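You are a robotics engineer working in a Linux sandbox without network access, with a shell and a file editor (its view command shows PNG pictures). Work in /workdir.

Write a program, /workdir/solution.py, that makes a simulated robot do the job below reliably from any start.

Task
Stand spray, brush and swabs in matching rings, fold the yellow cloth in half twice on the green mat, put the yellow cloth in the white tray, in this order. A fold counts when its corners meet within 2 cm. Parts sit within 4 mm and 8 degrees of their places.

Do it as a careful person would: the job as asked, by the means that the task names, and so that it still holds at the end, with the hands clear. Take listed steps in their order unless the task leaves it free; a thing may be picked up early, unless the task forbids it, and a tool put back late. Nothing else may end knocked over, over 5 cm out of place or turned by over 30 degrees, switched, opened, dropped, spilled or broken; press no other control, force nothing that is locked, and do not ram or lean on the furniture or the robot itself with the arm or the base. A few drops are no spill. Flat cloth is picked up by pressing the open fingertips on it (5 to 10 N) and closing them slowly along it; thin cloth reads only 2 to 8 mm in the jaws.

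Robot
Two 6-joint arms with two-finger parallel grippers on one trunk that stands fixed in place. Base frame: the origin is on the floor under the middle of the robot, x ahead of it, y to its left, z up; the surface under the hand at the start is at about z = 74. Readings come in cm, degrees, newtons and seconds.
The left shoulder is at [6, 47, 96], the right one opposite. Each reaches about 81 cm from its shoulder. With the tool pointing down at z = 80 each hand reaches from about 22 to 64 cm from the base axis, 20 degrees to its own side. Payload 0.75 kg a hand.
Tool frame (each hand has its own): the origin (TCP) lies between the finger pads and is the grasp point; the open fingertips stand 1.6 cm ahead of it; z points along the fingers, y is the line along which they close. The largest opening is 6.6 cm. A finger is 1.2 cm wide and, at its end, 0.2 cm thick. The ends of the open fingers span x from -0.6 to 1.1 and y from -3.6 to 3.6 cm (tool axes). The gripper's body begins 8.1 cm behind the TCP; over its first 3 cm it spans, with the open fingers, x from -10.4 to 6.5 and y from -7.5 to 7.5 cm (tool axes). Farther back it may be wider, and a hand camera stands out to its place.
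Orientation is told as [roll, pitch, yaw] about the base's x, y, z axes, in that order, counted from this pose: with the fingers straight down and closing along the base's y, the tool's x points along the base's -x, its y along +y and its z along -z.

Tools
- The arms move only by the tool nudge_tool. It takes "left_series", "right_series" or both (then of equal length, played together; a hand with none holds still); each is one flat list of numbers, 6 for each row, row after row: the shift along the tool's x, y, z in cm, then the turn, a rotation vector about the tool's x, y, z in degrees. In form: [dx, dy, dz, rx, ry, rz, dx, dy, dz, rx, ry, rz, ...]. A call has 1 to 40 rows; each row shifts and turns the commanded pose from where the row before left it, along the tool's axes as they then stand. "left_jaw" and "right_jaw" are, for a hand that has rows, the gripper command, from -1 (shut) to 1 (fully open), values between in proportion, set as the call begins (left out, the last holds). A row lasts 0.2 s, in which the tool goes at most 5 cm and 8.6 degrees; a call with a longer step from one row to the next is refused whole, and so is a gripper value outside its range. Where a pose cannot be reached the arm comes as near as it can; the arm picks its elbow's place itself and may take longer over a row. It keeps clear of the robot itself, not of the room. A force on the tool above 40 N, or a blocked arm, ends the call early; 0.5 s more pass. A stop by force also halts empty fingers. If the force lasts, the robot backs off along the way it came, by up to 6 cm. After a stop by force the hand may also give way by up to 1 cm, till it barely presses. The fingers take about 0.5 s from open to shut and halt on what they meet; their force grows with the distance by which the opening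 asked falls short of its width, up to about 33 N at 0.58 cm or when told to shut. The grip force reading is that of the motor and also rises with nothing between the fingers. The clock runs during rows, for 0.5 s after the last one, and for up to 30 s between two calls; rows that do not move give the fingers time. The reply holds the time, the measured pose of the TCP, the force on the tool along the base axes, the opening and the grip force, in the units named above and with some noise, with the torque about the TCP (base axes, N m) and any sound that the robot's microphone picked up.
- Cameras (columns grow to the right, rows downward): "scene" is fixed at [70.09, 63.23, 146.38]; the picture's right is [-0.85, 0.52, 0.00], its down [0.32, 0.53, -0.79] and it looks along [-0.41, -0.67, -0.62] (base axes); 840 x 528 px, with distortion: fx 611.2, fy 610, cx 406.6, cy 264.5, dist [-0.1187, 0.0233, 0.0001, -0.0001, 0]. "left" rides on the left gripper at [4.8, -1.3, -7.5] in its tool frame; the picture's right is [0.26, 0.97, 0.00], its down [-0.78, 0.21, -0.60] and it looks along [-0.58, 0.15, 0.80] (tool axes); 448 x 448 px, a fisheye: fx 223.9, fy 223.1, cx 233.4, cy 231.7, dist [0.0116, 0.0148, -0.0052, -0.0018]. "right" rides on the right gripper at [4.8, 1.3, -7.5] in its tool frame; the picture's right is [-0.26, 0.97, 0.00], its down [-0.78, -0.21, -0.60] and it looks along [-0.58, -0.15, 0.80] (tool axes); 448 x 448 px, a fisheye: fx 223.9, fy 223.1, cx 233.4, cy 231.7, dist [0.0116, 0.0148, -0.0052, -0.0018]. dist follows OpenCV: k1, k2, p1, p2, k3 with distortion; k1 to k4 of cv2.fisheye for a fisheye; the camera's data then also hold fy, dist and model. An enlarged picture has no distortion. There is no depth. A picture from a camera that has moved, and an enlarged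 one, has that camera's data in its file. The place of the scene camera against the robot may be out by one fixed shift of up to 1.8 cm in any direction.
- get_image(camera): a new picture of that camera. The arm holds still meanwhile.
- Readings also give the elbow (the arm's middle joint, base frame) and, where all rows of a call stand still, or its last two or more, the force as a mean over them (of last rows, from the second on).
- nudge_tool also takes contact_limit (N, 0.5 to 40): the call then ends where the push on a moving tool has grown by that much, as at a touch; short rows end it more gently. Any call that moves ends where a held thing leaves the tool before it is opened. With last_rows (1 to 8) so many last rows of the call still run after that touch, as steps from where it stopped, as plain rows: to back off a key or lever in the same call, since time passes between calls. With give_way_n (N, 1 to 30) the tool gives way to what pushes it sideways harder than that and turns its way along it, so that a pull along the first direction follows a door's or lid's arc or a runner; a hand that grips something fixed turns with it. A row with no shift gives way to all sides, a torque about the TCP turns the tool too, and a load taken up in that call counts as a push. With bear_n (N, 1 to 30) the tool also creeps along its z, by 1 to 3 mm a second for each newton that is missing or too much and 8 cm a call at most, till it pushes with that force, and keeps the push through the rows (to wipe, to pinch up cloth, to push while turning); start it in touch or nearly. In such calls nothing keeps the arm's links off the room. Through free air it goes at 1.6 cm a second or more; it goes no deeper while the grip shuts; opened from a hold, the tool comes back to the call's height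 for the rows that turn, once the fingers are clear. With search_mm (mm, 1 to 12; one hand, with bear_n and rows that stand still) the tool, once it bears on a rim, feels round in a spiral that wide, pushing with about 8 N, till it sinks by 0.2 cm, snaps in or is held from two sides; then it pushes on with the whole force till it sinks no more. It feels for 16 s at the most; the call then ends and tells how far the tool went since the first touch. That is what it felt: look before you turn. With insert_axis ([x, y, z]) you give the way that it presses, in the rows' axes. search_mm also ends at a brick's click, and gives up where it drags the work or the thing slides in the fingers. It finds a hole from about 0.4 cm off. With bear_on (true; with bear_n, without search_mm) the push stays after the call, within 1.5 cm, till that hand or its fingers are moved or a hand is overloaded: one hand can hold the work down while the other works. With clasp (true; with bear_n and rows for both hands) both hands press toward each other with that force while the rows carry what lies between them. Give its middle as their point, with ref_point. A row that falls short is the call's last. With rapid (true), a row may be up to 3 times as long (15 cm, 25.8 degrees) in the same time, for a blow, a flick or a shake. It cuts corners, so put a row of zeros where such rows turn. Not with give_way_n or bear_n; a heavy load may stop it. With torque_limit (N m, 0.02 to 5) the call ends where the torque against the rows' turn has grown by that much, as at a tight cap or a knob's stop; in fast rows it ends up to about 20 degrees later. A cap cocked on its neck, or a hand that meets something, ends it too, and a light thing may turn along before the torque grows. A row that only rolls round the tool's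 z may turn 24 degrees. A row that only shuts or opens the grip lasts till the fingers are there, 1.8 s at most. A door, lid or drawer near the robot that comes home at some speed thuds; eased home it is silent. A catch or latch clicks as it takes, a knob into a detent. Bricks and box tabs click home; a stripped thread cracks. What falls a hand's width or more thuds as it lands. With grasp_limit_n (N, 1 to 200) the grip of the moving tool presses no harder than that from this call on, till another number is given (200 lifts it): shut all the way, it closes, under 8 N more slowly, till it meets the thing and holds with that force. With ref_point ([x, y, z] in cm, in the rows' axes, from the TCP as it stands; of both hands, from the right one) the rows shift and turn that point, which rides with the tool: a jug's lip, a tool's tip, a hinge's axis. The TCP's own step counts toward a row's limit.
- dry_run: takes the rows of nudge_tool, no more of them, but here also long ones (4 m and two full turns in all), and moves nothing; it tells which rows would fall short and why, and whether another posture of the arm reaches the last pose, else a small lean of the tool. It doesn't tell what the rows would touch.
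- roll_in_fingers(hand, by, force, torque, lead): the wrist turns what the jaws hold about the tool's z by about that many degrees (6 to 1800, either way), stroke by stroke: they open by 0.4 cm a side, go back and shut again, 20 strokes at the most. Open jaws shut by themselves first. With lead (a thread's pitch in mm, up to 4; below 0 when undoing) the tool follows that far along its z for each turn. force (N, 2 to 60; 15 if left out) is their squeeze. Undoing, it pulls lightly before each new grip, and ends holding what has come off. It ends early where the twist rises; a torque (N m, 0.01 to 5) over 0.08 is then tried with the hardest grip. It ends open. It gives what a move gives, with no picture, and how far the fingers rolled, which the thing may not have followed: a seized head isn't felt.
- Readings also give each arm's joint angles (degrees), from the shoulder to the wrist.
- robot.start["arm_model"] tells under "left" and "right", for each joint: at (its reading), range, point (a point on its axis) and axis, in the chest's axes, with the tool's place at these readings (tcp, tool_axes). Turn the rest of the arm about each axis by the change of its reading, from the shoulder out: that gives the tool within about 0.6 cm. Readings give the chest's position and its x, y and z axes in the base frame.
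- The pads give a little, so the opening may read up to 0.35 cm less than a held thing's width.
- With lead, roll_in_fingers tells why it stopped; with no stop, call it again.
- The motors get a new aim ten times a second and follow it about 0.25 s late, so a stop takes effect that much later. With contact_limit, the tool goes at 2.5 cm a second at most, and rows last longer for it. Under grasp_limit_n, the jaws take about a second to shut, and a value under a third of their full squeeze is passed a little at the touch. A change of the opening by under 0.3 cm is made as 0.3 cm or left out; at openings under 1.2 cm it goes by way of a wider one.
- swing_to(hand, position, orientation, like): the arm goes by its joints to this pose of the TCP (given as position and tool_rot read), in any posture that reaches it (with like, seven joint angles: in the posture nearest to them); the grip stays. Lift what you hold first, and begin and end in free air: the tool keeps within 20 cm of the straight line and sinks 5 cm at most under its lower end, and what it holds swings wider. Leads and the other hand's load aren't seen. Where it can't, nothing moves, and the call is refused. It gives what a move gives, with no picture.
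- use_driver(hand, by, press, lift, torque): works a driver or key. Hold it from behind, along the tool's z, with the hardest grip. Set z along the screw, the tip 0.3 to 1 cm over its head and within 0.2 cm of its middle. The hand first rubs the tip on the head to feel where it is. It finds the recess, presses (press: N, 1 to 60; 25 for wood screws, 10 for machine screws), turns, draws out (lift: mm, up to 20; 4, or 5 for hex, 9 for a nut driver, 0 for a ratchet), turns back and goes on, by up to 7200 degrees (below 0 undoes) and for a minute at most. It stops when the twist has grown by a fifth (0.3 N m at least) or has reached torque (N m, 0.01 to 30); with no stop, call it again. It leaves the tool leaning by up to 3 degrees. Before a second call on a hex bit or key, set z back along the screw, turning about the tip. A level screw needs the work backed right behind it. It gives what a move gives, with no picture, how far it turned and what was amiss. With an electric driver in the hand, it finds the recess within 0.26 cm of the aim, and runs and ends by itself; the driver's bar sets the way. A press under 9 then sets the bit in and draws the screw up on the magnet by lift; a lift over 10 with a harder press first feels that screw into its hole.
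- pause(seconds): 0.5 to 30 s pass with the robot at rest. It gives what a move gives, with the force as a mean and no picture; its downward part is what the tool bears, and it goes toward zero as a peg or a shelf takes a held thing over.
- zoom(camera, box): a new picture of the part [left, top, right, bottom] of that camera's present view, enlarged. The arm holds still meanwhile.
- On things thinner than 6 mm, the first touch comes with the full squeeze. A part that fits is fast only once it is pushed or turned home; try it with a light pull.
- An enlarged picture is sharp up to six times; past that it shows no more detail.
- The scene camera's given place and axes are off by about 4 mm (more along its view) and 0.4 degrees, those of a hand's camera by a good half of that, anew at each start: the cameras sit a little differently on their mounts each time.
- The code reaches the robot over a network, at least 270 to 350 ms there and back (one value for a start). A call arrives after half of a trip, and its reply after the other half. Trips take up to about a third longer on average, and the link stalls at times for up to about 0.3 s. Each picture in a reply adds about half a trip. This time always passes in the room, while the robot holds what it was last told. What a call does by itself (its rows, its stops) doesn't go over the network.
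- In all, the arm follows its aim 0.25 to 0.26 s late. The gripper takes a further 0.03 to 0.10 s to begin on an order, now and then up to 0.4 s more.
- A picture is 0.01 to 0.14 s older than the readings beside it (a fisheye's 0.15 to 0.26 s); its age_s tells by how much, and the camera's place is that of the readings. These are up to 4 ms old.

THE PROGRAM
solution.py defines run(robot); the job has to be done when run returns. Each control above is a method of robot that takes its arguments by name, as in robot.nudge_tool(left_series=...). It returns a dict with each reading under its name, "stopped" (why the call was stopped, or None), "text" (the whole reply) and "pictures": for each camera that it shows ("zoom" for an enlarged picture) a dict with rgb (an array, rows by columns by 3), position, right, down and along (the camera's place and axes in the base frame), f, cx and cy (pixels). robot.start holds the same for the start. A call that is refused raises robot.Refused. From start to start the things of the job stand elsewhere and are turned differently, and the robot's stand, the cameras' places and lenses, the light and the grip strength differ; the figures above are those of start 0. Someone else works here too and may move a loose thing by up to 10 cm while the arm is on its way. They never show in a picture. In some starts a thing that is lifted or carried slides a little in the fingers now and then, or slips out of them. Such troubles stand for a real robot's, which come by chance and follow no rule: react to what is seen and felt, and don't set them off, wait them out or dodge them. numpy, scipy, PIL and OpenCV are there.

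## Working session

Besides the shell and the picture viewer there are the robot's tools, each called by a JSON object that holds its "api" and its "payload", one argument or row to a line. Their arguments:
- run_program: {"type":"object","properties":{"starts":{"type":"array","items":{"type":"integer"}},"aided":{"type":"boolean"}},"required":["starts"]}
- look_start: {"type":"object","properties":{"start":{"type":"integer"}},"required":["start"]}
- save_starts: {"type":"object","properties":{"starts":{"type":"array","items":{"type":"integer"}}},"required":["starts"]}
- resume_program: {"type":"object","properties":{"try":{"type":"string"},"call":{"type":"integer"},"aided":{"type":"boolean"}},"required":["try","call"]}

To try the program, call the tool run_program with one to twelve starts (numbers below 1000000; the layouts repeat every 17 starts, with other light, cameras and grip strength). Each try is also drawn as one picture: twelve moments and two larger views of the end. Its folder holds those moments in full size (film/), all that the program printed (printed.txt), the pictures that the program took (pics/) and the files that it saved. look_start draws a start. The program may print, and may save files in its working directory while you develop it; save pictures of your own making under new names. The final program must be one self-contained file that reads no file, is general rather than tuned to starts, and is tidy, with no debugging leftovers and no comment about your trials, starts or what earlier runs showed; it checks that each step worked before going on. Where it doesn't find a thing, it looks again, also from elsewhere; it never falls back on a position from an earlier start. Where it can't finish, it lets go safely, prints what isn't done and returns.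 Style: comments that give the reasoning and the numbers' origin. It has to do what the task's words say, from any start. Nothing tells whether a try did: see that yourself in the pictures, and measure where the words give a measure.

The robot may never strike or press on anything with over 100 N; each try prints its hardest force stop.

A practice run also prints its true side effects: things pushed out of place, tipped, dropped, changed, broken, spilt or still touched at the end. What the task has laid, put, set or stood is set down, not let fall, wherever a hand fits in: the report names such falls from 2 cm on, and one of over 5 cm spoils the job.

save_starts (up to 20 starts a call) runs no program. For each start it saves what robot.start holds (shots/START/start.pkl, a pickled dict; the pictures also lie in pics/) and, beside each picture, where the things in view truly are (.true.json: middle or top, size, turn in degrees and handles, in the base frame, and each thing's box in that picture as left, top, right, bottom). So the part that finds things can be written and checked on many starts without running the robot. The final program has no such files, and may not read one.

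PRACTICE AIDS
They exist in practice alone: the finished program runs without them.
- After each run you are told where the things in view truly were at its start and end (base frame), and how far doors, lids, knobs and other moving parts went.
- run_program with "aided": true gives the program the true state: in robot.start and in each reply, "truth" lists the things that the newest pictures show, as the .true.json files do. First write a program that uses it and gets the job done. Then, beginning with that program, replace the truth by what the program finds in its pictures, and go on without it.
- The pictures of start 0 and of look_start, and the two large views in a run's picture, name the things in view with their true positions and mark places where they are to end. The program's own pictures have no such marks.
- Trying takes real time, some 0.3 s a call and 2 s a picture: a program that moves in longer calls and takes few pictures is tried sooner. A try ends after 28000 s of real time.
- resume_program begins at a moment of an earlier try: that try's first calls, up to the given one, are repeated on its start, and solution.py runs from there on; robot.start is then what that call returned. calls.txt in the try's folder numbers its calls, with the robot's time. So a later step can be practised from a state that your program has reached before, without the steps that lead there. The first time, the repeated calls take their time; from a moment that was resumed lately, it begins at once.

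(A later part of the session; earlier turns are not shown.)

{"api": "run_program", "payload": {
  "starts": [100003,100004,100005,100006,100007,100008,100009,100010,100011,100012,100013,100014]
}}

```text
start 100003: the program ran to its end; ended at 327 s after 203 calls; force stops 0; side effects: none; picture: runs/048_start100003/film.png
truly, at the start (base frame, cm): screen spray middle [60.0, -22.8, 79.6], turned 149.0 degrees; dust brush middle [60.8, -35.2, 78.2], turned -93.0 degrees; swab tube middle [68.4, -33.7, 78.0], turned -13.0 degrees; yellow cloth middle [45.0, 10.9, 74.3], its own corners [[26.7, 25.9, 74.3], [30.1, -6.2, 74.3], [62.2, -3.5, 74.3], [58.8, 28.6, 74.3]], 100% lying open; green mat top [47.3, 8.0, 74.2], turned 90.0 degrees; white tray top [39.1, -25.0, 74.4], turned 90.0 degrees; white tray middle [41.8, -25.0, 75.7], turned -90.0 degrees; battery cell middle [38.8, -43.0, 75.5], turned 90.0 degrees; battery cell middle [34.8, -43.0, 75.5], turned -90.0 degrees; battery cell middle [42.8, -43.0, 75.5], turned 90.0 degrees; battery cell middle [46.8, -43.0, 75.5], turned -90.0 degrees; cell rest middle [44.8, -43.0, 74.5], turned -90.0 degrees; battery cell middle [50.8, -43.0, 75.5], turned -90.0 degrees; battery cell middle [54.8, -43.0, 75.5], turned 90.0 degrees
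truly, at the end (base frame, cm): screen spray middle [52.0, -18.8, 80.0], turned 156.0 degrees; dust brush middle [51.9, -25.4, 78.6], turned -66.0 degrees; swab tube middle [51.8, -31.5, 78.4], turned 9.0 degrees; yellow cloth middle [39.1, -26.2, 74.9], its own corners [[46.5, -18.5, 74.5], [47.0, -19.0, 75.0], [47.3, -18.3, 74.8], [46.5, -18.5, 74.7]], 27% lying open; green mat top [47.3, 8.0, 74.2], turned 90.0 degrees; white tray top [39.1, -25.1, 74.4], turned 90.0 degrees; white tray middle [41.8, -25.1, 75.7], turned -90.0 degrees; battery cell middle [34.8, -43.0, 75.5], turned -90.0 degrees; battery cell middle [38.8, -43.0, 75.5], turned 90.0 degrees; battery cell middle [42.8, -43.0, 75.5], turned 90.0 degrees; cell rest middle [44.8, -43.0, 74.5], turned -90.0 degrees; battery cell middle [46.8, -43.0, 75.5], turned -90.0 degrees; port board middle [48.8, 58.8, 75.6], turned -90.0 degrees; battery cell middle [50.8, -43.0, 75.5], turned -90.0 degrees; battery cell middle [54.8, -43.0, 75.5], turned 90.0 degrees; loudspeaker middle [54.7, 58.8, 75.7], turned -90.0 degrees
The job is done.

start 100004: the program ran to its end; ended at 405 s after 234 calls; force stops 0; side effects: none; picture: runs/048_start100004/film.png
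truly, at the start (base frame, cm): screen spray middle [68.1, -14.7, 79.6], turned 152.0 degrees; dust brush middle [72.3, -28.3, 78.2], turned -13.0 degrees; swab tube middle [62.2, -30.9, 78.0], turned -96.0 degrees; yellow cloth middle [45.4, 7.4, 74.3], its own corners [[27.6, 23.0, 74.3], [29.9, -9.2, 74.3], [62.2, -7.6, 74.3], [59.8, 24.7, 74.3]], 100% lying open; green mat top [47.3, 8.0, 74.2], turned 90.0 degrees; white tray top [39.1, -25.0, 74.4], turned 90.0 degrees; white tray middle [41.8, -25.0, 75.7], turned -90.0 degrees; battery cell middle [42.8, -43.0, 75.5], turned 90.0 degrees; battery cell middle [46.8, -43.0, 75.5], turned -90.0 degrees; battery cell middle [38.8, -43.0, 75.5], turned 90.0 degrees; battery cell middle [50.8, -43.0, 75.5], turned -90.0 degrees; cell rest middle [44.8, -43.0, 74.5], turned -90.0 degrees; battery cell middle [34.8, -43.0, 75.5], turned -90.0 degrees; battery cell middle [54.8, -43.0, 75.5], turned 90.0 degrees; lower battery shell middle [44.8, -64.0, 74.6], turned -90.0 degrees; upper battery shell middle [56.3, -64.0, 74.7], turned -90.0 degrees
truly, at the end (base frame, cm): screen spray middle [51.7, -18.4, 80.0], turned 136.0 degrees; dust brush middle [51.8, -25.1, 78.6], turned 57.0 degrees; swab tube middle [51.8, -31.3, 78.4], turned -84.0 degrees; yellow cloth middle [38.5, -24.8, 74.9], its own corners [[45.6, -17.7, 74.5], [46.9, -18.2, 74.8], [47.3, -16.8, 74.6], [46.1, -17.8, 74.5]], 28% lying open; green mat top [47.3, 8.0, 74.2], turned 90.0 degrees; white tray top [38.8, -24.9, 74.4], turned 90.0 degrees; white tray middle [41.5, -24.9, 75.7], turned -90.0 degrees; battery cell middle [34.8, -43.0, 75.5], turned -90.0 degrees; battery cell middle [38.8, -43.0, 75.5], turned 90.0 degrees; battery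 cell middle [42.8, -43.0, 75.5], turned 90.0 degrees; cell rest middle [44.8, -43.0, 74.5], turned -90.0 degrees; battery cell middle [46.8, -43.0, 75.5], turned -90.0 degrees; port board middle [48.8, 58.8, 75.6], turned -90.0 degrees; battery cell middle [50.8, -43.0, 75.5], turned -90.0 degrees; loudspeaker middle [54.7, 58.8, 75.7], turned -90.0 degrees; battery cell middle [54.8, -43.0, 75.5], turned 90.0 degrees
The job is done.

start 100005: the program ran to its end; ended at 404 s after 250 calls; force stops 0; side effects: none; picture: runs/048_start100005/film.png
truly, at the start (base frame, cm): screen spray middle [59.4, -21.9, 79.6], turned -11.0 degrees; dust brush middle [61.1, -36.8, 78.2], turned 155.0 degrees; swab tube middle [58.9, -27.8, 78.0], turned -26.0 degrees; yellow cloth middle [45.3, 7.2, 74.3], its own corners [[26.5, 21.6, 74.3], [31.0, -10.4, 74.3], [63.0, -6.6, 74.3], [58.5, 25.4, 74.3]], 100% lying open; green mat top [47.3, 8.0, 74.2], turned 90.0 degrees; white tray top [39.1, -25.0, 74.4], turned 90.0 degrees; battery cell middle [42.8, -43.0, 75.5], turned 90.0 degrees; battery cell middle [46.8, -43.0, 75.5], turned -90.0 degrees; battery cell middle [38.8, -43.0, 75.5], turned 90.0 degrees; battery cell middle [50.8, -43.0, 75.5], turned -90.0 degrees; cell rest middle [44.8, -43.0, 74.5], turned -90.0 degrees; battery cell middle [34.8, -43.0, 75.5], turned -90.0 degrees; battery cell middle [54.8, -43.0, 75.5], turned 90.0 degrees; white tray middle [41.8, -25.0, 75.7], turned -90.0 degrees; lower battery shell middle [44.8, -64.0, 74.6], turned -90.0 degrees; upper battery shell middle [56.3, -64.0, 74.7], turned -90.0 degrees
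truly, at the end (base frame, cm): screen spray middle [51.9, -18.6, 80.0], turned -52.0 degrees; dust brush middle [52.0, -25.1, 78.6], turned 170.0 degrees; swab tube middle [52.0, -31.4, 78.4], turned -56.0 degrees; yellow cloth middle [39.5, -26.9, 74.9], its own corners [[46.3, -18.3, 74.5], [46.6, -19.4, 75.1], [47.1, -18.7, 74.8], [46.6, -18.4, 74.6]], 26% lying open; green mat top [47.3, 8.0, 74.2], turned 90.0 degrees; white tray top [39.1, -25.0, 74.4], turned 90.0 degrees; white tray middle [41.8, -25.0, 75.7], turned -90.0 degrees; battery cell middle [34.8, -43.0, 75.5], turned -90.0 degrees; battery cell middle [38.8, -43.0, 75.5], turned 90.0 degrees; battery cell middle [42.8, -43.0, 75.5], turned 90.0 degrees; cell rest middle [44.8, -43.0, 74.5], turned -90.0 degrees; battery cell middle [46.8, -43.0, 75.5], turned -90.0 degrees; battery cell middle [50.8, -43.0, 75.5], turned -90.0 degrees; port board middle [48.8, 58.8, 75.6], turned -90.0 degrees; battery cell middle [54.8, -43.0, 75.5], turned 90.0 degrees; loudspeaker middle [54.7, 58.8, 75.7], turned -90.0 degrees
Not done: no longer in its ring: spray, brush.

start 100006: the program ran to its end; ended at 342 s after 193 calls; force stops 0; side effects: none; picture: runs/048_start100006/film.png
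truly, at the start (base frame, cm): screen spray middle [67.5, -30.7, 79.6], turned 66.0 degrees; dust brush middle [62.2, -31.6, 78.2], turned 88.0 degrees; swab tube middle [62.9, -17.7, 78.0], turned 175.0 degrees; yellow cloth middle [49.0, 7.6, 74.3], its own corners [[30.0, 21.7, 74.3], [34.9, -10.2, 74.3], [66.9, -6.0, 74.3], [62.0, 26.0, 74.3]], 100% lying open; green mat top [47.3, 8.0, 74.2], turned 90.0 degrees; white tray top [39.1, -25.0, 74.4], turned 90.0 degrees; white tray middle [41.8, -25.0, 75.7], turned -90.0 degrees; battery cell middle [34.8, -43.0, 75.5], turned -90.0 degrees; battery cell middle [38.8, -43.0, 75.5], turned 90.0 degrees; battery cell middle [42.8, -43.0, 75.5], turned 90.0 degrees; battery cell middle [46.8, -43.0, 75.5], turned -90.0 degrees; cell rest middle [44.8, -43.0, 74.5], turned -90.0 degrees; battery cell middle [50.8, -43.0, 75.5], turned -90.0 degrees; battery cell middle [54.8, -43.0, 75.5], turned 90.0 degrees
truly, at the end (base frame, cm): screen spray middle [52.0, -18.6, 80.0], turned 82.0 degrees; dust brush middle [51.9, -25.2, 78.6], turned 105.0 degrees; swab tube middle [51.9, -31.4, 78.4], turned 175.0 degrees; yellow cloth middle [39.3, -26.1, 74.9], its own corners [[47.2, -18.5, 74.5], [47.5, -19.4, 75.0], [47.4, -18.3, 74.8], [46.8, -18.8, 74.7]], 26% lying open; green mat top [47.3, 8.0, 74.2], turned 90.0 degrees; white tray top [39.1, -25.0, 74.4], turned 90.0 degrees; white tray middle [41.8, -25.0, 75.7], turned -90.0 degrees; battery cell middle [34.8, -43.0, 75.5], turned -90.0 degrees; battery cell middle [38.8, -43.0, 75.5], turned 90.0 degrees; battery cell middle [42.8, -43.0, 75.5], turned 90.0 degrees; cell rest middle [44.8, -43.0, 74.5], turned -90.0 degrees; battery cell middle [46.8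, -43.0, 75.5], turned -90.0 degrees; port board middle [48.8, 58.8, 75.6], turned -90.0 degrees; battery cell middle [50.8, -43.0, 75.5], turned -90.0 degrees; loudspeaker middle [54.7, 58.8, 75.7], turned -90.0 degrees; battery cell middle [54.8, -43.0, 75.5], turned 90.0 degrees
The job is done.

start 100007: the program ran to its end; ended at 356 s after 202 calls; force stops 0; side effects: none; picture: runs/048_start100007/film.png
truly, at the start (base frame, cm): screen spray middle [66.5, -18.6, 79.6], turned 165.0 degrees; dust brush middle [65.7, -30.4, 78.2], turned -76.0 degrees; swab tube middle [60.9, -41.2, 78.0], turned 7.0 degrees; yellow cloth middle [45.7, 5.7, 74.3], its own corners [[27.6, 21.0, 74.3], [30.5, -11.2, 74.3], [62.7, -9.0, 74.3], [59.8, 23.2, 74.3]], 100% lying open; green mat top [47.3, 8.0, 74.2], turned 90.0 degrees; white tray top [39.1, -25.0, 74.4], turned 90.0 degrees; minus contact middle [35.6, -83.1, 75.5], turned -90.0 degrees; bridge contact middle [42.2, -83.1, 75.5], turned -90.0 degrees; contact rest middle [44.8, -85.5, 74.5], turned -90.0 degrees; lower battery shell middle [44.8, -64.0, 74.6], turned -90.0 degrees; white tray middle [41.8, -25.0, 75.7], turned -90.0 degrees; upper battery shell middle [56.3, -64.0, 74.7], turned -90.0 degrees; battery cell middle [34.8, -43.0, 75.5], turned -90.0 degrees
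truly, at the end (base frame, cm): screen spray middle [52.0, -18.7, 80.0], turned 171.0 degrees; dust brush middle [52.0, -25.1, 78.6], turned -66.0 degrees; swab tube middle [52.0, -31.5, 78.4], turned 31.0 degrees; yellow cloth middle [39.3, -24.6, 74.9], its own corners [[47.4, -17.4, 74.5], [47.6, -18.2, 75.2], [47.7, -17.5, 75.0], [47.3, -17.3, 74.6]], 27% lying open; green mat top [47.3, 8.0, 74.2], turned 90.0 degrees; white tray top [39.1, -25.0, 74.4], turned 90.0 degrees; white tray middle [41.8, -25.0, 75.7], turned -90.0 degrees; battery cell middle [34.8, -43.0, 75.5], turned -90.0 degrees; battery cell middle [38.8, -43.0, 75.5], turned 90.0 degrees; battery cell middle [42.8, -43.0, 75.5], turned 90.0 degrees; cell rest middle [44.8, -43.0, 74.5], turned -90.0 degrees; battery cell middle [46.8, -43.0, 75.5], turned -90.0 degrees; port board middle [48.8, 58.8, 75.6], turned -90.0 degrees; battery cell middle [50.8, -43.0, 75.5], turned -90.0 degrees; battery cell middle [54.8, -43.0, 75.5], turned 90.0 degrees; loudspeaker middle [54.7, 58.8, 75.7], turned -90.0 degrees
The job is done.

start 100008: the program ran to its end; ended at 396 s after 238 calls; force stops 0; side effects: none; picture: runs/048_start100008/film.png
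truly, at the start (base frame, cm): screen spray middle [63.2, -22.2, 79.6], turned 116.0 degrees; dust brush middle [67.5, -30.3, 78.2], turned -115.0 degrees; swab tube middle [58.8, -28.6, 78.0], turned 77.0 degrees; yellow cloth middle [46.5, 6.3, 74.3], its own corners [[28.2, 21.4, 74.3], [31.5, -10.8, 74.3], [63.7, -8.2, 74.3], [60.4, 24.0, 74.3]], 100% lying open; green mat top [47.3, 8.0, 74.2], turned 90.0 degrees; white tray top [39.1, -25.0, 74.4], turned 90.0 degrees; white tray middle [41.8, -25.0, 75.7], turned -90.0 degrees; battery cell middle [38.8, -43.0, 75.5], turned 90.0 degrees; battery cell middle [42.8, -43.0, 75.5], turned 90.0 degrees; battery cell middle [34.8, -43.0, 75.5], turned -90.0 degrees; battery cell middle [46.8, -43.0, 75.5], turned -90.0 degrees; cell rest middle [44.8, -43.0, 74.5], turned -90.0 degrees; battery cell middle [50.8, -43.0, 75.5], turned -90.0 degrees; battery cell middle [54.8, -43.0, 75.5], turned 90.0 degrees; lower battery shell middle [44.8, -64.0, 74.6], turned -90.0 degrees
truly, at the end (base frame, cm): screen spray middle [52.0, -18.6, 80.0], turned 128.0 degrees; dust brush middle [51.9, -25.2, 78.6], turned -109.0 degrees; swab tube middle [51.9, -31.3, 78.4], turned 54.0 degrees; yellow cloth middle [39.4, -25.5, 74.9], its own corners [[46.7, -17.5, 74.5], [46.5, -17.5, 75.0], [46.3, -16.6, 74.8], [46.6, -17.8, 74.7]], 27% lying open; green mat top [47.3, 8.0, 74.2], turned 90.0 degrees; white tray top [39.1, -25.0, 74.4], turned 90.0 degrees; white tray middle [41.8, -25.0, 75.7], turned -90.0 degrees; battery cell middle [34.8, -43.0, 75.5], turned -90.0 degrees; battery cell middle [38.8, -43.0, 75.5], turned 90.0 degrees; battery cell middle [42.8, -43.0, 75.5], turned 90.0 degrees; cell rest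 middle [44.8, -43.0, 74.5], turned -90.0 degrees; battery cell middle [46.8, -43.0, 75.5], turned -90.0 degrees; port board middle [48.8, 58.8, 75.6], turned -90.0 degrees; battery cell middle [50.8, -43.0, 75.5], turned -90.0 degrees; battery cell middle [54.8, -43.0, 75.5], turned 90.0 degrees; loudspeaker middle [54.7, 58.8, 75.7], turned -90.0 degrees
The job is done.

start 100009: the program ran to its end; ended at 334 s after 193 calls; force stops 1, the hardest at 40 N; side effects: none; picture: runs/048_start100009/film.png
truly, at the start (base frame, cm): screen spray middle [65.6, -42.1, 79.6], turned 99.0 degrees; dust brush middle [62.4, -29.7, 78.2], turned -149.0 degrees; swab tube middle [59.4, -42.3, 78.0], turned 51.0 degrees; yellow cloth middle [46.4, 0.3, 74.3], its own corners [[29.2, 16.6, 74.3], [30.3, -15.7, 74.3], [62.6, -15.3, 74.3], [61.5, 17.0, 74.3]], 100% lying open; green mat top [47.3, -2.0, 74.2], turned 90.0 degrees; white tray top [39.1, -35.0, 74.4], turned 90.0 degrees; minus contact middle [35.6, -93.1, 75.5], turned -90.0 degrees; bridge contact middle [42.2, -93.1, 75.5], turned -90.0 degrees; lower battery shell middle [44.8, -74.0, 74.6], turned -90.0 degrees; contact rest middle [44.8, -95.5, 74.5], turned -90.0 degrees; battery cell middle [34.8, -53.0, 75.5], turned -90.0 degrees; white tray middle [41.8, -35.0, 75.7], turned -90.0 degrees; battery cell middle [38.8, -53.0, 75.5], turned 90.0 degrees; battery cell middle [42.8, -53.0, 75.5], turned 90.0 degrees
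truly, at the end (base frame, cm): screen spray middle [52.0, -28.6, 80.0], turned 117.0 degrees; dust brush middle [51.9, -35.2, 78.6], turned 175.0 degrees; swab tube middle [52.0, -41.3, 78.4], turned 73.0 degrees; yellow cloth middle [39.3, -36.0, 74.8], its own corners [[46.9, -28.0, 74.5], [46.6, -28.8, 75.0], [47.0, -28.2, 74.8], [46.7, -27.7, 74.6]], 26% lying open; green mat top [47.3, -2.0, 74.2], turned 90.0 degrees; white tray top [39.2, -35.0, 74.4], turned 90.0 degrees; white tray middle [41.9, -35.0, 75.7], turned -90.0 degrees; battery cell middle [34.8, -53.0, 75.5], turned -90.0 degrees; battery cell middle [38.8, -53.0, 75.5], turned 90.0 degrees; battery cell middle [42.8, -53.0, 75.5], turned 90.0 degrees; cell rest middle [44.8, -53.0, 74.5], turned -90.0 degrees; battery cell middle [46.8, -53.0, 75.5], turned -90.0 degrees; port board middle [48.8, 48.8, 75.6], turned -90.0 degrees; battery cell middle [50.8, -53.0, 75.5], turned -90.0 degrees; loudspeaker middle [54.7, 48.8, 75.7], turned -90.0 degrees; battery cell middle [54.8, -53.0, 75.5], turned 90.0 degrees
The job is done.

start 100010: the program ran to its end; ended at 354 s after 212 calls; force stops 0; side effects: none; picture: runs/048_start100010/film.png
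truly, at the start (base frame, cm): screen spray middle [60.3, -24.6, 79.6], turned 162.0 degrees; dust brush middle [66.1, -20.1, 78.2], turned 82.0 degrees; swab tube middle [71.7, -24.4, 78.0], turned -24.0 degrees; yellow cloth middle [45.5, 6.0, 74.3], its own corners [[27.3, 21.2, 74.3], [30.4, -11.0, 74.3], [62.6, -8.5, 74.3], [59.5, 23.6, 74.3]], 100% lying open; green mat top [47.3, 8.0, 74.2], turned 90.0 degrees; white tray top [39.1, -25.0, 74.4], turned 90.0 degrees; white tray middle [41.8, -25.0, 75.7], turned -90.0 degrees; battery cell middle [34.8, -43.0, 75.5], turned -90.0 degrees; battery cell middle [38.8, -43.0, 75.5], turned 90.0 degrees; battery cell middle [42.8, -43.0, 75.5], turned 90.0 degrees; battery cell middle [46.8, -43.0, 75.5], turned -90.0 degrees; cell rest middle [44.8, -43.0, 74.5], turned -90.0 degrees; battery cell middle [50.8, -43.0, 75.5], turned -90.0 degrees; battery cell middle [54.8, -43.0, 75.5], turned 90.0 degrees
truly, at the end (base frame, cm): screen spray middle [51.9, -18.8, 80.0], turned 171.0 degrees; dust brush middle [51.9, -25.3, 78.6], turned 83.0 degrees; swab tube middle [51.9, -31.5, 78.4], turned 3.0 degrees; yellow cloth middle [37.5, -25.4, 75.0], its own corners [[40.3, -16.6, 74.5], [42.5, -15.7, 75.7], [43.5, -15.1, 76.7], [40.2, -17.0, 74.6]], 29% lying open; green mat top [47.3, 8.0, 74.2], turned 90.0 degrees; white tray top [39.0, -25.0, 74.4], turned 90.0 degrees; white tray middle [41.7, -25.1, 75.7], turned -90.0 degrees; battery cell middle [34.8, -43.0, 75.5], turned -90.0 degrees; battery cell middle [38.8, -43.0, 75.5], turned 90.0 degrees; battery cell middle [42.8, -43.0, 75.5], turned 90.0 degrees; cell rest middle [44.8, -43.0, 74.5], turned -90.0 degrees; battery cell middle [46.8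, -43.0, 75.5], turned -90.0 degrees; port board middle [48.8, 58.8, 75.6], turned -90.0 degrees; battery cell middle [50.8, -43.0, 75.5], turned -90.0 degrees; loudspeaker middle [54.7, 58.8, 75.7], turned -90.0 degrees; battery cell middle [54.8, -43.0, 75.5], turned 90.0 degrees
Stopped: the four corners of the cloth were not seen to meet. Not done: put it in the tray.

start 100011: the program ran to its end; ended at 330 s after 194 calls; force stops 0; side effects: none; picture: runs/048_start100011/film.png
truly, at the start (base frame, cm): screen spray middle [61.4, -45.0, 79.6], turned 40.0 degrees; dust brush middle [69.0, -16.5, 78.2], turned 88.0 degrees; swab tube middle [68.0, -30.9, 78.0], turned -88.0 degrees; yellow cloth middle [46.0, 7.0, 74.3], its own corners [[27.6, 22.0, 74.3], [31.1, -10.1, 74.3], [63.3, -7.3, 74.3], [59.8, 24.8, 74.3]], 100% lying open; green mat top [47.3, 8.0, 74.2], turned 90.0 degrees; white tray top [39.1, -25.0, 74.4], turned 90.0 degrees; minus contact middle [35.6, -83.1, 75.5], turned -90.0 degrees; bridge contact middle [42.2, -83.1, 75.5], turned -90.0 degrees; contact rest middle [44.8, -85.5, 74.5], turned -90.0 degrees; lower battery shell middle [44.8, -64.0, 74.6], turned -90.0 degrees; white tray middle [41.8, -25.0, 75.7], turned -90.0 degrees
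truly, at the end (base frame, cm): screen spray middle [51.9, -18.5, 80.0], turned 71.0 degrees; dust brush middle [51.9, -25.1, 78.6], turned 119.0 degrees; swab tube middle [51.9, -31.4, 78.4], turned -60.0 degrees; yellow cloth middle [38.4, -25.3, 74.9], its own corners [[45.3, -16.9, 74.5], [45.8, -17.9, 75.0], [45.9, -17.0, 74.8], [45.2, -16.8, 74.7]], 26% lying open; green mat top [47.3, 8.0, 74.2], turned 90.0 degrees; white tray top [39.0, -25.0, 74.4], turned 90.0 degrees; white tray middle [41.7, -25.0, 75.7], turned -90.0 degrees; battery cell middle [34.8, -43.0, 75.5], turned -90.0 degrees; battery cell middle [38.8, -43.0, 75.5], turned 90.0 degrees; battery cell middle [42.8, -43.0, 75.5], turned 90.0 degrees; cell rest middle [44.8, -43.0, 74.5], turned -90.0 degrees; battery cell middle [46.8, -43.0, 75.5], turned -90.0 degrees; port board middle [48.8, 58.8, 75.6], turned -90.0 degrees; battery cell middle [50.8, -43.0, 75.5], turned -90.0 degrees; loudspeaker middle [54.7, 58.8, 75.7], turned -90.0 degrees; battery cell middle [54.8, -43.0, 75.5], turned 90.0 degrees
The job is done.

start 100012: the program ran to its end; ended at 332 s after 196 calls; force stops 0; side effects: none; picture: runs/048_start100012/film.png
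truly, at the start (base frame, cm): screen spray middle [67.2, -24.4, 79.6], turned -13.0 degrees; dust brush middle [61.3, -25.4, 78.2], turned -84.0 degrees; swab tube middle [62.6, -31.8, 78.0], turned 173.0 degrees; yellow cloth middle [46.0, 10.0, 74.3], its own corners [[29.6, 26.9, 74.3], [29.3, -5.4, 74.3], [61.6, -6.2, 74.3], [61.8, 26.1, 74.3]], 100% lying open; green mat top [47.3, 8.0, 74.2], turned 90.0 degrees; white tray top [39.1, -25.0, 74.4], turned 90.0 degrees; battery cell middle [34.8, -43.0, 75.5], turned -90.0 degrees; battery cell middle [38.8, -43.0, 75.5], turned 90.0 degrees; white tray middle [41.8, -25.0, 75.7], turned -90.0 degrees; battery cell middle [42.8, -43.0, 75.5], turned 90.0 degrees; battery cell middle [46.8, -43.0, 75.5], turned -90.0 degrees; cell rest middle [44.8, -43.0, 74.5], turned -90.0 degrees; battery cell middle [50.8, -43.0, 75.5], turned -90.0 degrees; battery cell middle [54.8, -43.0, 75.5], turned 90.0 degrees; lower battery shell middle [44.8, -64.0, 74.6], turned -90.0 degrees
truly, at the end (base frame, cm): screen spray middle [51.9, -18.7, 80.0], turned -1.0 degrees; dust brush middle [52.0, -25.3, 78.6], turned -59.0 degrees; swab tube middle [51.9, -31.4, 78.4], turned -173.0 degrees; yellow cloth middle [39.0, -25.0, 74.9], its own corners [[47.0, -17.4, 74.5], [47.0, -18.8, 75.0], [47.4, -17.9, 74.9], [47.0, -17.2, 74.7]], 26% lying open; green mat top [47.3, 8.0, 74.2], turned 90.0 degrees; white tray top [39.1, -25.0, 74.4], turned 90.0 degrees; white tray middle [41.8, -25.0, 75.7], turned -90.0 degrees; battery cell middle [34.8, -43.0, 75.5], turned -90.0 degrees; battery cell middle [38.8, -43.0, 75.5], turned 90.0 degrees; battery cell middle [42.8, -43.0, 75.5], turned 90.0 degrees; cell rest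 middle [44.8, -43.0, 74.5], turned -90.0 degrees; battery cell middle [46.8, -43.0, 75.5], turned -90.0 degrees; port board middle [48.8, 58.8, 75.6], turned -90.0 degrees; battery cell middle [50.8, -43.0, 75.5], turned -90.0 degrees; loudspeaker middle [54.7, 58.8, 75.7], turned -90.0 degrees; battery cell middle [54.8, -43.0, 75.5], turned 90.0 degrees
The job is done.

start 100013: the program ran to its end; ended at 348 s after 215 calls; force stops 0; side effects: none; picture: runs/048_start100013/film.png
truly, at the start (base frame, cm): screen spray middle [71.4, -23.9, 79.6], turned 0.0 degrees; dust brush middle [58.7, -35.9, 78.2], turned -178.0 degrees; swab tube middle [58.8, -26.3, 78.0], turned -145.0 degrees; yellow cloth middle [50.5, -1.5, 74.3], its own corners [[31.9, 13.1, 74.3], [35.9, -18.9, 74.3], [68.0, -15.5, 74.3], [64.0, 16.5, 74.3]], 100% lying open; green mat top [47.3, -2.0, 74.2], turned 90.0 degrees; white tray top [39.1, -35.0, 74.4], turned 90.0 degrees; minus contact middle [35.6, -93.1, 75.5], turned -90.0 degrees; bridge contact middle [42.2, -93.1, 75.5], turned -90.0 degrees; lower battery shell middle [44.8, -74.0, 74.6], turned -90.0 degrees; contact rest middle [44.8, -95.5, 74.5], turned -90.0 degrees; battery cell middle [34.8, -53.0, 75.5], turned -90.0 degrees; battery cell middle [38.8, -53.0, 75.5], turned 90.0 degrees; battery cell middle [42.8, -53.0, 75.5], turned 90.0 degrees; upper battery shell middle [56.3, -74.0, 74.7], turned -90.0 degrees; cell rest middle [44.8, -53.0, 74.5], turned -90.0 degrees; battery cell middle [46.8, -53.0, 75.5], turned -90.0 degrees
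truly, at the end (base frame, cm): screen spray middle [52.1, -28.6, 80.0], turned -23.0 degrees; dust brush middle [52.0, -35.4, 78.6], turned -166.0 degrees; swab tube middle [51.9, -41.5, 78.4], turned 154.0 degrees; yellow cloth middle [37.3, -34.7, 75.0], its own corners [[45.6, -28.1, 74.5], [45.7, -28.3, 75.0], [45.7, -27.3, 74.8], [45.8, -28.4, 74.6]], 26% lying open; green mat top [47.3, -2.0, 74.2], turned 90.0 degrees; white tray top [39.2, -35.0, 74.4], turned 90.0 degrees; white tray middle [41.9, -35.0, 75.7], turned -90.0 degrees; battery cell middle [34.8, -53.0, 75.5], turned -90.0 degrees; battery cell middle [38.8, -53.0, 75.5], turned 90.0 degrees; battery cell middle [42.8, -53.0, 75.5], turned 90.0 degrees; cell rest middle [44.8, -53.0, 74.5], turned -90.0 degrees; battery cell middle [46.8, -53.0, 75.5], turned -90.0 degrees; port board middle [48.8, 48.8, 75.6], turned -90.0 degrees; battery cell middle [50.8, -53.0, 75.5], turned -90.0 degrees; loudspeaker middle [54.7, 48.8, 75.7], turned -90.0 degrees; battery cell middle [54.8, -53.0, 75.5], turned 90.0 degrees
The job is done.

start 100014: the program ran to its end; ended at 118 s after 73 calls; force stops 0; side effects: none; picture: runs/048_start100014/film.png
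truly, at the start (base frame, cm): screen spray middle [63.0, -22.0, 79.6], turned 85.0 degrees; dust brush middle [58.3, -20.8, 78.2], turned 3.0 degrees; swab tube middle [67.3, -28.1, 78.0], turned 127.0 degrees; yellow cloth middle [45.0, 7.6, 74.3], its own corners [[26.7, 22.7, 74.3], [30.0, -9.4, 74.3], [62.2, -6.9, 74.3], [58.9, 25.3, 74.3]], 100% lying open; green mat top [47.3, 8.0, 74.2], turned 90.0 degrees; white tray top [39.1, -25.0, 74.4], turned 90.0 degrees; white tray middle [41.8, -25.0, 75.7], turned -90.0 degrees; battery cell middle [34.8, -43.0, 75.5], turned -90.0 degrees; battery cell middle [38.8, -43.0, 75.5], turned 90.0 degrees; battery cell middle [42.8, -43.0, 75.5], turned 90.0 degrees; battery cell middle [46.8, -43.0, 75.5], turned -90.0 degrees; cell rest middle [44.8, -43.0, 74.5], turned -90.0 degrees; battery cell middle [50.8, -43.0, 75.5], turned -90.0 degrees; battery cell middle [54.8, -43.0, 75.5], turned 90.0 degrees
truly, at the end (base frame, cm): screen spray middle [63.0, -22.0, 79.6], turned 85.0 degrees; dust brush middle [58.3, -20.8, 78.2], turned 3.0 degrees; swab tube middle [67.3, -28.1, 78.0], turned 127.0 degrees; yellow cloth middle [45.0, 7.6, 74.3], its own corners [[26.7, 22.7, 74.3], [30.0, -9.4, 74.3], [62.2, -6.9, 74.3], [58.9, 25.3, 74.3]], 100% lying open; green mat top [47.3, 8.0, 74.2], turned 90.0 degrees; white tray top [39.1, -25.0, 74.4], turned 90.0 degrees; white tray middle [41.8, -25.0, 75.7], turned -90.0 degrees; battery cell middle [34.8, -43.0, 75.5], turned -90.0 degrees; battery cell middle [38.8, -43.0, 75.5], turned 90.0 degrees; battery cell middle [42.8, -43.0, 75.5], turned 90.0 degrees; cell rest middle [44.8, -43.0, 74.5], turned -90.0 degrees; battery cell middle [46.8, -43.0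, 75.5], turned -90.0 degrees; port board middle [48.8, 58.8, 75.6], turned -90.0 degrees; battery cell middle [50.8, -43.0, 75.5], turned -90.0 degrees; loudspeaker middle [54.7, 58.8, 75.7], turned -90.0 degrees; battery cell middle [54.8, -43.0, 75.5], turned 90.0 degrees
Stopped: the spray could not be stood in the ring. Not done: stand the spray in its ring; stand the brush in its ring; stand the swabs in its ring; fold the cloth in half; fold it in half again; put it in the tray.
```

```bash
cd /workdir && cat src/e_bench.py src/f_items.py
```

```text
# ---------------------------------------------------------------- what is known of the bench

TRAVEL = TABLE + 16.5   # at this height of the TCP the whole hand clears the standing spray
GOOD_FIT = 0.55         # a right fit has 0.7 and more of its outline on edges, a wrong one under 0.5


class Bench:
    """Where the mat, the tray and the loose items were last seen, and the ways to look for them."""

    def __init__(self, robot):
        self.rig = Rig(robot)
        self.left, self.right = self.rig.hands
        self.mat = self.tray = None
        self.places = {}     # (foot, axis) of each item that isn't in its ring
        self.filled = []     # the items that are

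    def locate(self, hand, spread=(0.4, 1.5)):
        """Correct a hand's pose by what its camera sees of the mat; returns the corrected view."""
        view = self.rig.look(hand)
        about = hand.pose[0]
        shift, rotation, count = register(view, self.mat, about, spread)
        P('locate', hand.name, shift, turn_vector(rotation), count)  # dbg
        if count < 60:
            return view
        hand.correct(shift, rotation)
        return view.moved(shift, rotation, about)

    def survey(self):
        """Find the mat, and calibrate all three cameras on it."""
        scene = self.rig.look()
        self.mat = find_mat(scene)
        if self.mat is None:
            # The arms may hide it: with the hands apart, any of the cameras will do.
            self.rig.move({hand: [(np.array([32, 22 * hand.side, TABLE + 30]), tool_axes(0))] for hand in self.rig.hands})
            scene = self.rig.look()
            self.mat = find_mat(scene) or find_mat(self.rig.look(self.left)) or find_mat(self.rig.look(self.right))
        if self.mat is None:
            raise Trouble("the green mat was not found")
        self.rig.move({hand: [(self.mat.middle + [-10, 13 * hand.side, 18], tool_axes(0))] for hand in self.rig.hands},
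                      step=4.5, hold=1)
        for hand in self.rig.hands:
            self.locate(hand, (2.0, 5.0))
        # The arms know the base frame better than the scene camera does, so the mat is placed by them.
        common = at_height((self.left.shift + self.right.shift) / 2, 0)
        self.mat = Mat(self.mat.middle - common, self.mat.yaw)
        for hand in self.rig.hands:
            hand.correct(-common, np.eye(3))
        self.rig.scene_error = register(scene, self.mat, scene.eye, (2.0, 0.5))[:2]
        P('mat', self.mat.middle, self.mat.yaw, self.left.shift, self.right.shift)  # dbg

    def parked(self, hand):
        """A pose beside the mat's near corner, out of the other hand's way."""
        return self.mat.middle + [-15, 28 * hand.side, 22], tool_axes(0)

    def travel(self, poses, **options):
        """Take hands to poses by way of the travelling height."""
        def path(hand, goal):
            start, end = (hand.within_reach((at_height(pose[0], max(pose[0][2], TRAVEL)), pose[1]))
                          for pose in (hand.pose, goal))
            point, axes = blend(start, end, 0.5)
            # The shorter way round may lead through the end of the last joint; then take the other.
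            twists = [wrap(bearing(pose[1][:, 1]) - 90 - bearing(pose[0] - hand.shoulder))
                      for pose in (start, (point, axes), end)]
            if abs(twists[1] - (twists[0] + twists[2]) / 2) > 90:
                axes = axes @ turn(UP * 180)
            return [start, (point, axes), end, goal]

        stopped = self.rig.move({hand: path(hand, goal) for hand, goal in poses.items()}, hold=1, **options)
        stuck = [hand for hand, goal in poses.items() if length(hand.pose[0] - goal[0]) > 5]
        if stuck and not stopped:
            P('STUCK', [h.name for h in stuck])  # dbg
            for hand in stuck:
                self.rig.unwind(hand, self.parked(hand))
            self.rig.move({hand: path(hand, goal) for hand, goal in poses.items()}, hold=1, **options)

    def overview(self, spot):
        """Views of a spot from the right hand, above and in front of it, and from the scene camera."""
        hand = self.right
        yaw = bearing(spot - hand.shoulder)
        self.travel({hand: (at_height(spot, TABLE + 19) - heading(yaw) * 9, tool_axes(yaw, 25))},
                    jaws={hand: FULL_OPENING}, step=4.0)
        return [self.locate(hand), self.rig.look()]

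    def overviews(self, spot):
        """One overview after another: first of a spot, then of the places round it."""
        for offset in ((0, 0), (4, 13), (4, -13), (-14, 8), (-14, -14), (0, 0)):
            yield self.overview(spot + np.r_[offset, 0])

    def work_area(self):
        """The table as far as the right hand reaches."""
        grid = table_grid(self.right.shoulder, 80, 0.4)
        return grid[(length(grid - at_height(self.right.shoulder, TABLE)) < 80) & (grid[:, 0] > 20)]

    def find_tray(self):
        if not any(self.see_tray(views) for views in self.overviews(self.beyond_tray())):
            raise Trouble("the white tray was not found")

    def see_tray(self, views):
        """Follow the tray in the first view, the right hand's, or else look for it anew in all.

        Tells whether it was seen. If so, the hand's pose and that view are corrected by it.
        """
        about, fits = self.right.pose[0], []
        for anew in (False, True):
            guess = find_tray(views, self.work_area(), self.filled) if anew else self.tray
            if guess is not None:
                fits.append(guess.fitted(views[0], about))
                P('tray', anew, fits[-1][0].foot[:2], round(fits[-1][0].yaw, 1), round(fits[-1][3], 2), 'hand', fits[-1][1][2].round(2), turn_vector(fits[-1][2])[:2].round(1), TRUE('white tray'))  # dbg
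                if fits[-1][-1] > 0.75:
                    break
        tray, shift, rotation, fit = max(fits, key=lambda fitted: fitted[-1], default=(None, None, None, 0))
        if fit > GOOD_FIT:
            self.tray, views[0] = tray, views[0].moved(shift, rotation, about)
            self.right.correct(shift, rotation)
        return fit > GOOD_FIT

    def beyond_tray(self):
        """The spot from which the rings and the things behind them show in one picture."""
        self.tray = self.tray or find_tray([self.rig.look()], self.work_area(), self.filled)
        if self.tray is None:
            return self.mat.middle + [8, -MAT_SIZE * 0.8, 0]   # the right arm's own part of the table
        return self.tray.foot + heading(self.tray.yaw) * 8

    def see_items(self, views):
        """Note which items stand in their rings and where the others are; those not seen are forgotten."""
        grid = self.work_area()
        grid = grid[~self.tray.holds(grid, 0.5) & (length(grid - self.tray.foot) < 40)]
        self.places = {}
        for item in ITEMS:
            if item in self.filled:
                continue
            foot, mark = find_standing(views, item, grid)
            if mark > 0.3:
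                foot, _, fit = fit_item(views[:1], item, foot, UP, (1, 1, 0.3), 0.1, 0.8)
                P('found', item.name, foot, round(mark, 2), round(fit, 2), TRUE(NAMES[item.name]))  # dbg
                if fit > GOOD_FIT:
                    self.places[item] = foot, UP

    def obstacles(self, but=None):
        return np.concatenate([self.tray.surface()] + [item.surface(*place) for item, place in self.places.items()
                                                       if item is not but])


# ---------------------------------------------------------------- standing an item in its ring

PAD = np.array([0.0, 0.0, 0.6])   # the middle of the pads' flat ends, in the tool frame
SQUEEZE = 25                      # newtons: firm, and under the full 33 that could dent a thin tube


class Stander:
    """Takes one item with the right hand and stands it in its ring."""

    def __init__(self, bench, item):
        self.bench, self.rig, self.hand, self.item = bench, bench.rig, bench.right, item
        self.held = None     # foot and axis in the tool frame
        self.origin = None   # where its foot stood

    def run(self):
        for _ in range(6):
            if not self.find() or (self.pick() and self.insert() and self.is_home()):
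                self.bench.filled.append(self.item)
                return
            self.put_back()
        raise Trouble(f"the {self.item.name} could not be stood in the ring")

    def find(self):
        """Look for the item. Returns False if it turns out to stand in its ring."""
        for views in self.bench.overviews(self.bench.beyond_tray()):
            if self.bench.see_tray(views):
                self.bench.see_items(views)
                if self.item in self.bench.places:
                    return True
                if self.is_home():
                    return False
        raise Trouble(f"the {self.item.name} or the tray was not found")

    def grip_pose(self, foot, axes):
        return foot + UP * self.item.grip - axes @ PAD, axes

    def plan_grip(self, foot):
        """The axes and opening that leave most room round the upright item.

        The tool leans 25 degrees or more in the plane of its pads: that gives reach, keeps the pads along
        the item, lifts the housing over its top and shows its foot to the camera.
        """
        hand, others, radial = self.hand, self.bench.obstacles(self.item), bearing(foot - self.hand.shoulder)
        best = -np.inf, None, None
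        for yaw in radial + np.arange(-70, 71, 7):
            for lean in range(25, 55, 3):
                pose = self.grip_pose(foot, tool_axes(yaw, lean))
                if not (hand.reaches(pose) and hand.reaches(raised(pose, 8))):
                    continue
                for play in (1.1, 0.8, 0.5):
                    opening = 2 * (self.item.radius + play)
                    room = min(clearance(p, opening, others) for p in (pose, backed(pose, 2), backed(pose, 5)))
                    mark = min(room, 1.2) + 0.6 * play - 0.004 * abs(yaw - radial) - 0.015 * lean
                    if mark > best[0]:
                        best = mark, pose[1], opening
                        P_ = np.round([room, yaw, lean, play], 1)  # dbg
        if best[1] is None:
            raise Trouble(f"the {self.item.name} is out of reach")
        P('plan', self.item.name, P_)  # dbg
        return best[1:]

    def pick(self):
        """Close in on the item with a fresh look before each step, since it may have been moved."""
        hand, rig, item = self.hand, self.rig, self.item
        foot = self.bench.places[item][0]
        axes, opening = self.plan_grip(foot)
        self.bench.travel({hand: backed(self.grip_pose(foot, axes), 9)}, jaws={hand: opening})
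        for back, reach in ((3.0, 1.2), (0.0, 0.6), (0.0, 0.6)):
            foot, _, fit = fit_item([rig.look(hand)], item, foot, UP, (0.8, 0.8, 0.4), 0.5, reach)
            P('see', item.name, foot, round(fit, 2), TRUE(NAMES[item.name]))  # dbg
            if fit < GOOD_FIT:
                return self.withdraw(opening)
            pose = backed(self.grip_pose(foot, axes), back)
            if length(pose[0] - hand.pose[0]) > 1:
                rig.move({hand: [pose]}, step=1.5, hold=1)
            elif length(pose[0] - hand.pose[0]) > 0.4:
                # A short step gets lost in the joints' friction; coming down anew lands within 1 mm.
                rig.move({hand: [backed(pose, 2), pose]}, step=1.0, hold=1)
        self.held, self.origin = self.in_hand(foot, UP), at_height(foot, TABLE)
        rig.stay([hand], 4, jaws={hand: 0}, grasp_limit_n=SQUEEZE)
        SHOW('gripped', hand)  # dbg
        # The pads give, so the opening reads up to 0.35 cm under the item's width.
        return -0.5 < hand.opening - 2 * item.radius < 0.3 or self.withdraw(opening)

    def holding(self):
        """Also if it has slid down to its narrow top."""
        return self.held is not None and self.hand.opening > 1.0

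    def withdraw(self, opening):
        """Open and back out along the fingers, the way they came. Returns False, for a step that failed."""
        self.rig.stay([self.hand], 4, jaws={self.hand: opening})
        pose, self.held = self.hand.pose, None
        self.rig.move({self.hand: [raised(backed(pose, 2), 1), raised(backed(pose, 8), 2)]}, step=1.2)
        return False

    def in_hand(self, foot, axis):
        point, axes = self.hand.pose
        return (foot - point) @ axes, axis @ axes

    def in_world(self, pose=None):
        point, axes = pose or self.hand.pose
        return point + axes @ self.held[0], axes @ self.held[1]

    def see_held(self):
        """Measure how the item sits in the fingers now; it may have slid or turned in them."""
        item, (foot, axis) = self.item, self.in_world()
        view = self.rig.look(self.hand)
        grip, hinge = foot + axis * item.grip, self.hand.pose[1][:, 1]
        fits = []
        # It can only slide along itself and turn in the plane of the pads.
        for slid, turned in [(0, 0)] + [(s, t) for s in (0, 1, -1, 2, 3) for t in (0, -10, 10, -20, 20)][1:]:
            axis = turn(hinge * turned) @ self.in_world()[1]
            fits.append(fit_item([view], item, grip - axis * (item.grip + slid), axis, (0.4, 0.4, 0.4), 5.0, 0.8))
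            if fits[-1][2] > 0.85:
                break
        foot, axis, _ = max(fits, key=lambda fitted: fitted[2])
        close = self.rig.enlarge(self.hand, view, [foot, foot + axis * item.grip], item.radius + 0.4)
        foot, axis, fit = fit_item([close], item, foot, axis, (0.4, 0.4, 0.4), 5.0, 0.4)
        new = self.in_hand(foot, axis); P('held', item.name, len(fits), round(fit, 2), 'change', new[0] - self.held[0], np.degrees(new[1] - self.held[1]), TRUE(NAMES[item.name]))  # dbg
        if fit > GOOD_FIT:
            self.held = self.in_hand(foot, axis)

    def upright_pose(self, foot, yaw):
        """The pose, at about that yaw, in which the held item stands upright with its foot at a place."""
        axes = tool_axes(yaw, np.degrees(np.arctan2(-self.held[1][0], -self.held[1][2])))
        axes = turn_between(axes @ self.held[1], UP) @ axes
        return foot - axes @ self.held[0], axes

    def plan_release(self, foot):
        """The yaw that leaves most room to stand the held item at a place, open the fingers and leave."""
        hand, item = self.hand, self.item
        others, radial = self.bench.obstacles(item), bearing(foot - hand.shoulder)
        others = others[length((others - foot)[:, :2]) > item.rim + 0.1]

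        def mark(yaw):
            pose = self.upright_pose(foot, yaw)
            if not (hand.reaches(pose) and hand.reaches(raised(pose, 9))):
                return -np.inf
            room = min(clearance(p, 2 * item.radius + 1.4, others) for p in (pose, raised(pose, 3), backed(pose, 3)))
            return min(room, 1.5) - 0.01 * abs(yaw - radial)

        return max(radial + np.arange(-70, 71, 5), key=mark)

    def carry(self, place):
        """Bring the item over a place, no higher than the things on the way ask for. Tells if it is still held."""
        hand, item = self.hand, self.item
        self.yaw, others = self.plan_release(place), self.bench.obstacles(item)
        near = cKDTree(np.r_[others, others + UP * 2])   # it may slide 2 cm down in the fingers on the way
        for height in np.arange(7, 16.1, 1.5):
            start = raised(hand.pose, TABLE + height - self.in_world()[0][2])
            end = self.upright_pose(at_height(place, TABLE + height), self.yaw)
            way = [blend(start, end, share) for share in np.linspace(0, 1, 15)]
            if all(clearance(pose, hand.opening, others) > 1.5
                   and near.query(item.surface(*self.in_world(pose)))[0].min() > 1.2 for pose in way):
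                break
        P('carry', height, round(self.yaw))  # dbg
        self.rig.move({hand: [start, end]}, step=1.8, hold=1)
        return self.holding()

    def put_back(self):
        """Stand the item where it was taken from, if it is still in the fingers."""
        if self.holding() and self.carry(self.origin):
            P('PUT BACK')  # dbg
            self.see_held()
            self.lower(self.origin, [1.5], 0.8)
            self.rig.stay([self.hand], 10, bear_n=3, insert_axis=(-UP @ self.hand.pose[1]).tolist())
            self.rig.ease([self.hand])
            self.withdraw(2 * self.item.radius + 1.4)

    def see_ring(self):
        """The foot of the held item's ring, or None. The whole tray places it within 1 mm, a close look finer."""
        def unblocked(view):
            view.block(self.item.surface(*self.in_world()), margin=0.01 * view.f[0])
            return view

        views = [unblocked(self.rig.look(self.hand))]
        if not self.bench.see_tray(views):
            return None
        ring = self.bench.tray.ring(self.item)
        close = self.rig.enlarge(self.hand, views[0], [ring, ring + UP * RING_HEIGHT], self.item.rim + 0.6)
        x, fit = fit_edges([unblocked(close)], lambda x, view: self.item.ring_outline(ring + x, view.eye),
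                           (0.15, 0.15, 0.05), 0.3)
        P('  ring', ring, x, round(fit, 2))  # dbg
        return ring + x if fit > GOOD_FIT else ring

    def lower(self, foot, heights, step, **options):
        """Take the upright item's foot through some heights over a place; returns how far it stays above."""
        self.rig.move({self.hand: [self.upright_pose(foot + UP * h, self.yaw) for h in heights]},
                      step=step, hold=1, **options)
        return self.in_world()[0][2] - foot[2] - heights[-1]

    def insert(self):
        """Lower the item into its ring and let go.

        The ring leaves 0.75 mm of play, and the bevel of the item's foot finds it from 2 mm off. The hand's
        camera sees both, so its own error drops out. A foot that lands on the rim stays behind its aim; it
        is lifted, measured again and tried beside.
        """
        bench, item = self.bench, self.item
        self.carry(bench.tray.ring(item))
        for offset in [np.zeros(3)] * 2 + [heading(angle) * 0.17 for angle in (0, 180, 90, 270, 45, 225)]:
            if not self.holding():
                return False
            self.see_held()
            ring = self.see_ring()
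            if ring is None:
                # The tray has been moved: look from higher up, and go there.
                self.lower(self.in_world()[0], [TABLE + 13.5 - self.in_world()[0][2]], 1.8)
                if bench.see_tray([self.rig.look(self.hand), self.rig.look()]):
                    self.carry(bench.tray.ring(item))
                continue
            self.lower(ring + offset, [max(self.in_world()[0][2] - ring[2], RING_HEIGHT + 2), RING_HEIGHT + 1.2], 0.8)
            ring = self.see_ring()
            if ring is None:
                continue
            behind = self.lower(ring + offset, [RING_HEIGHT + 0.7, RING_HEIGHT - 0.7], 0.25, pressing=True)
            P('ENTER', item.name, offset[:2], self.in_world()[0] - ring, LOG.calls[-1]['right']['F'])  # dbg
            if behind < 0.45 and self.lower(ring, [1.2], 0.4, pressing=True) < 0.6:
                # If it sits high in the fingers, these stop over the rim and it slides down the last millimetres.
                tips = self.hand.pose[0] + finger_corners(self.hand.opening, 1) @ self.hand.pose[1].T
                lowest = max(RING_HEIGHT + 0.15 + self.in_world()[0][2] - tips[:, 2].min(), -0.2)
                behind = self.lower(ring, [lowest], 0.4, pressing=True)
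                P('HOME', self.in_world()[0] - ring, LOG.calls[-1]['right']['F'])  # dbg
                if behind + lowest < 1.2:
                    self.rig.ease([self.hand])
                    self.withdraw(2 * item.radius + 1.4)
                    return True
            self.lower(ring, [RING_HEIGHT + 2.4], 0.6)
        return False

    def is_home(self):
        """Whether the item shows over its ring. From 30 degrees above the table, the ring can't pass for it."""
        hand, item, ring = self.hand, self.item, self.bench.tray.ring(self.item)
        yaw, (colour, height) = bearing(ring - hand.shoulder), item.telltale
        self.bench.travel({hand: (at_height(ring, TABLE + 12) - heading(yaw) * 14, tool_axes(yaw, 30))},
                          jaws={hand: FULL_OPENING})
        # A patch on its front, wide enough for the hand's error in this other posture.
        patch = np.array([ring - heading(yaw) * item.radius + heading(yaw + 90) * side + UP * (height + rise)
                          for side in np.linspace(-1, 1, 5) for rise in (-0.5, 0, 0.5)])
        share = coloured([self.rig.look(hand)], colour, patch).mean()
        P('RESULT', self.item.name, round(share, 2), TRUE(NAMES[self.item.name]), TRUE('white tray'))  # dbg
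        return share > 0.15   # an item in its ring fills 0.3 of it and more
```

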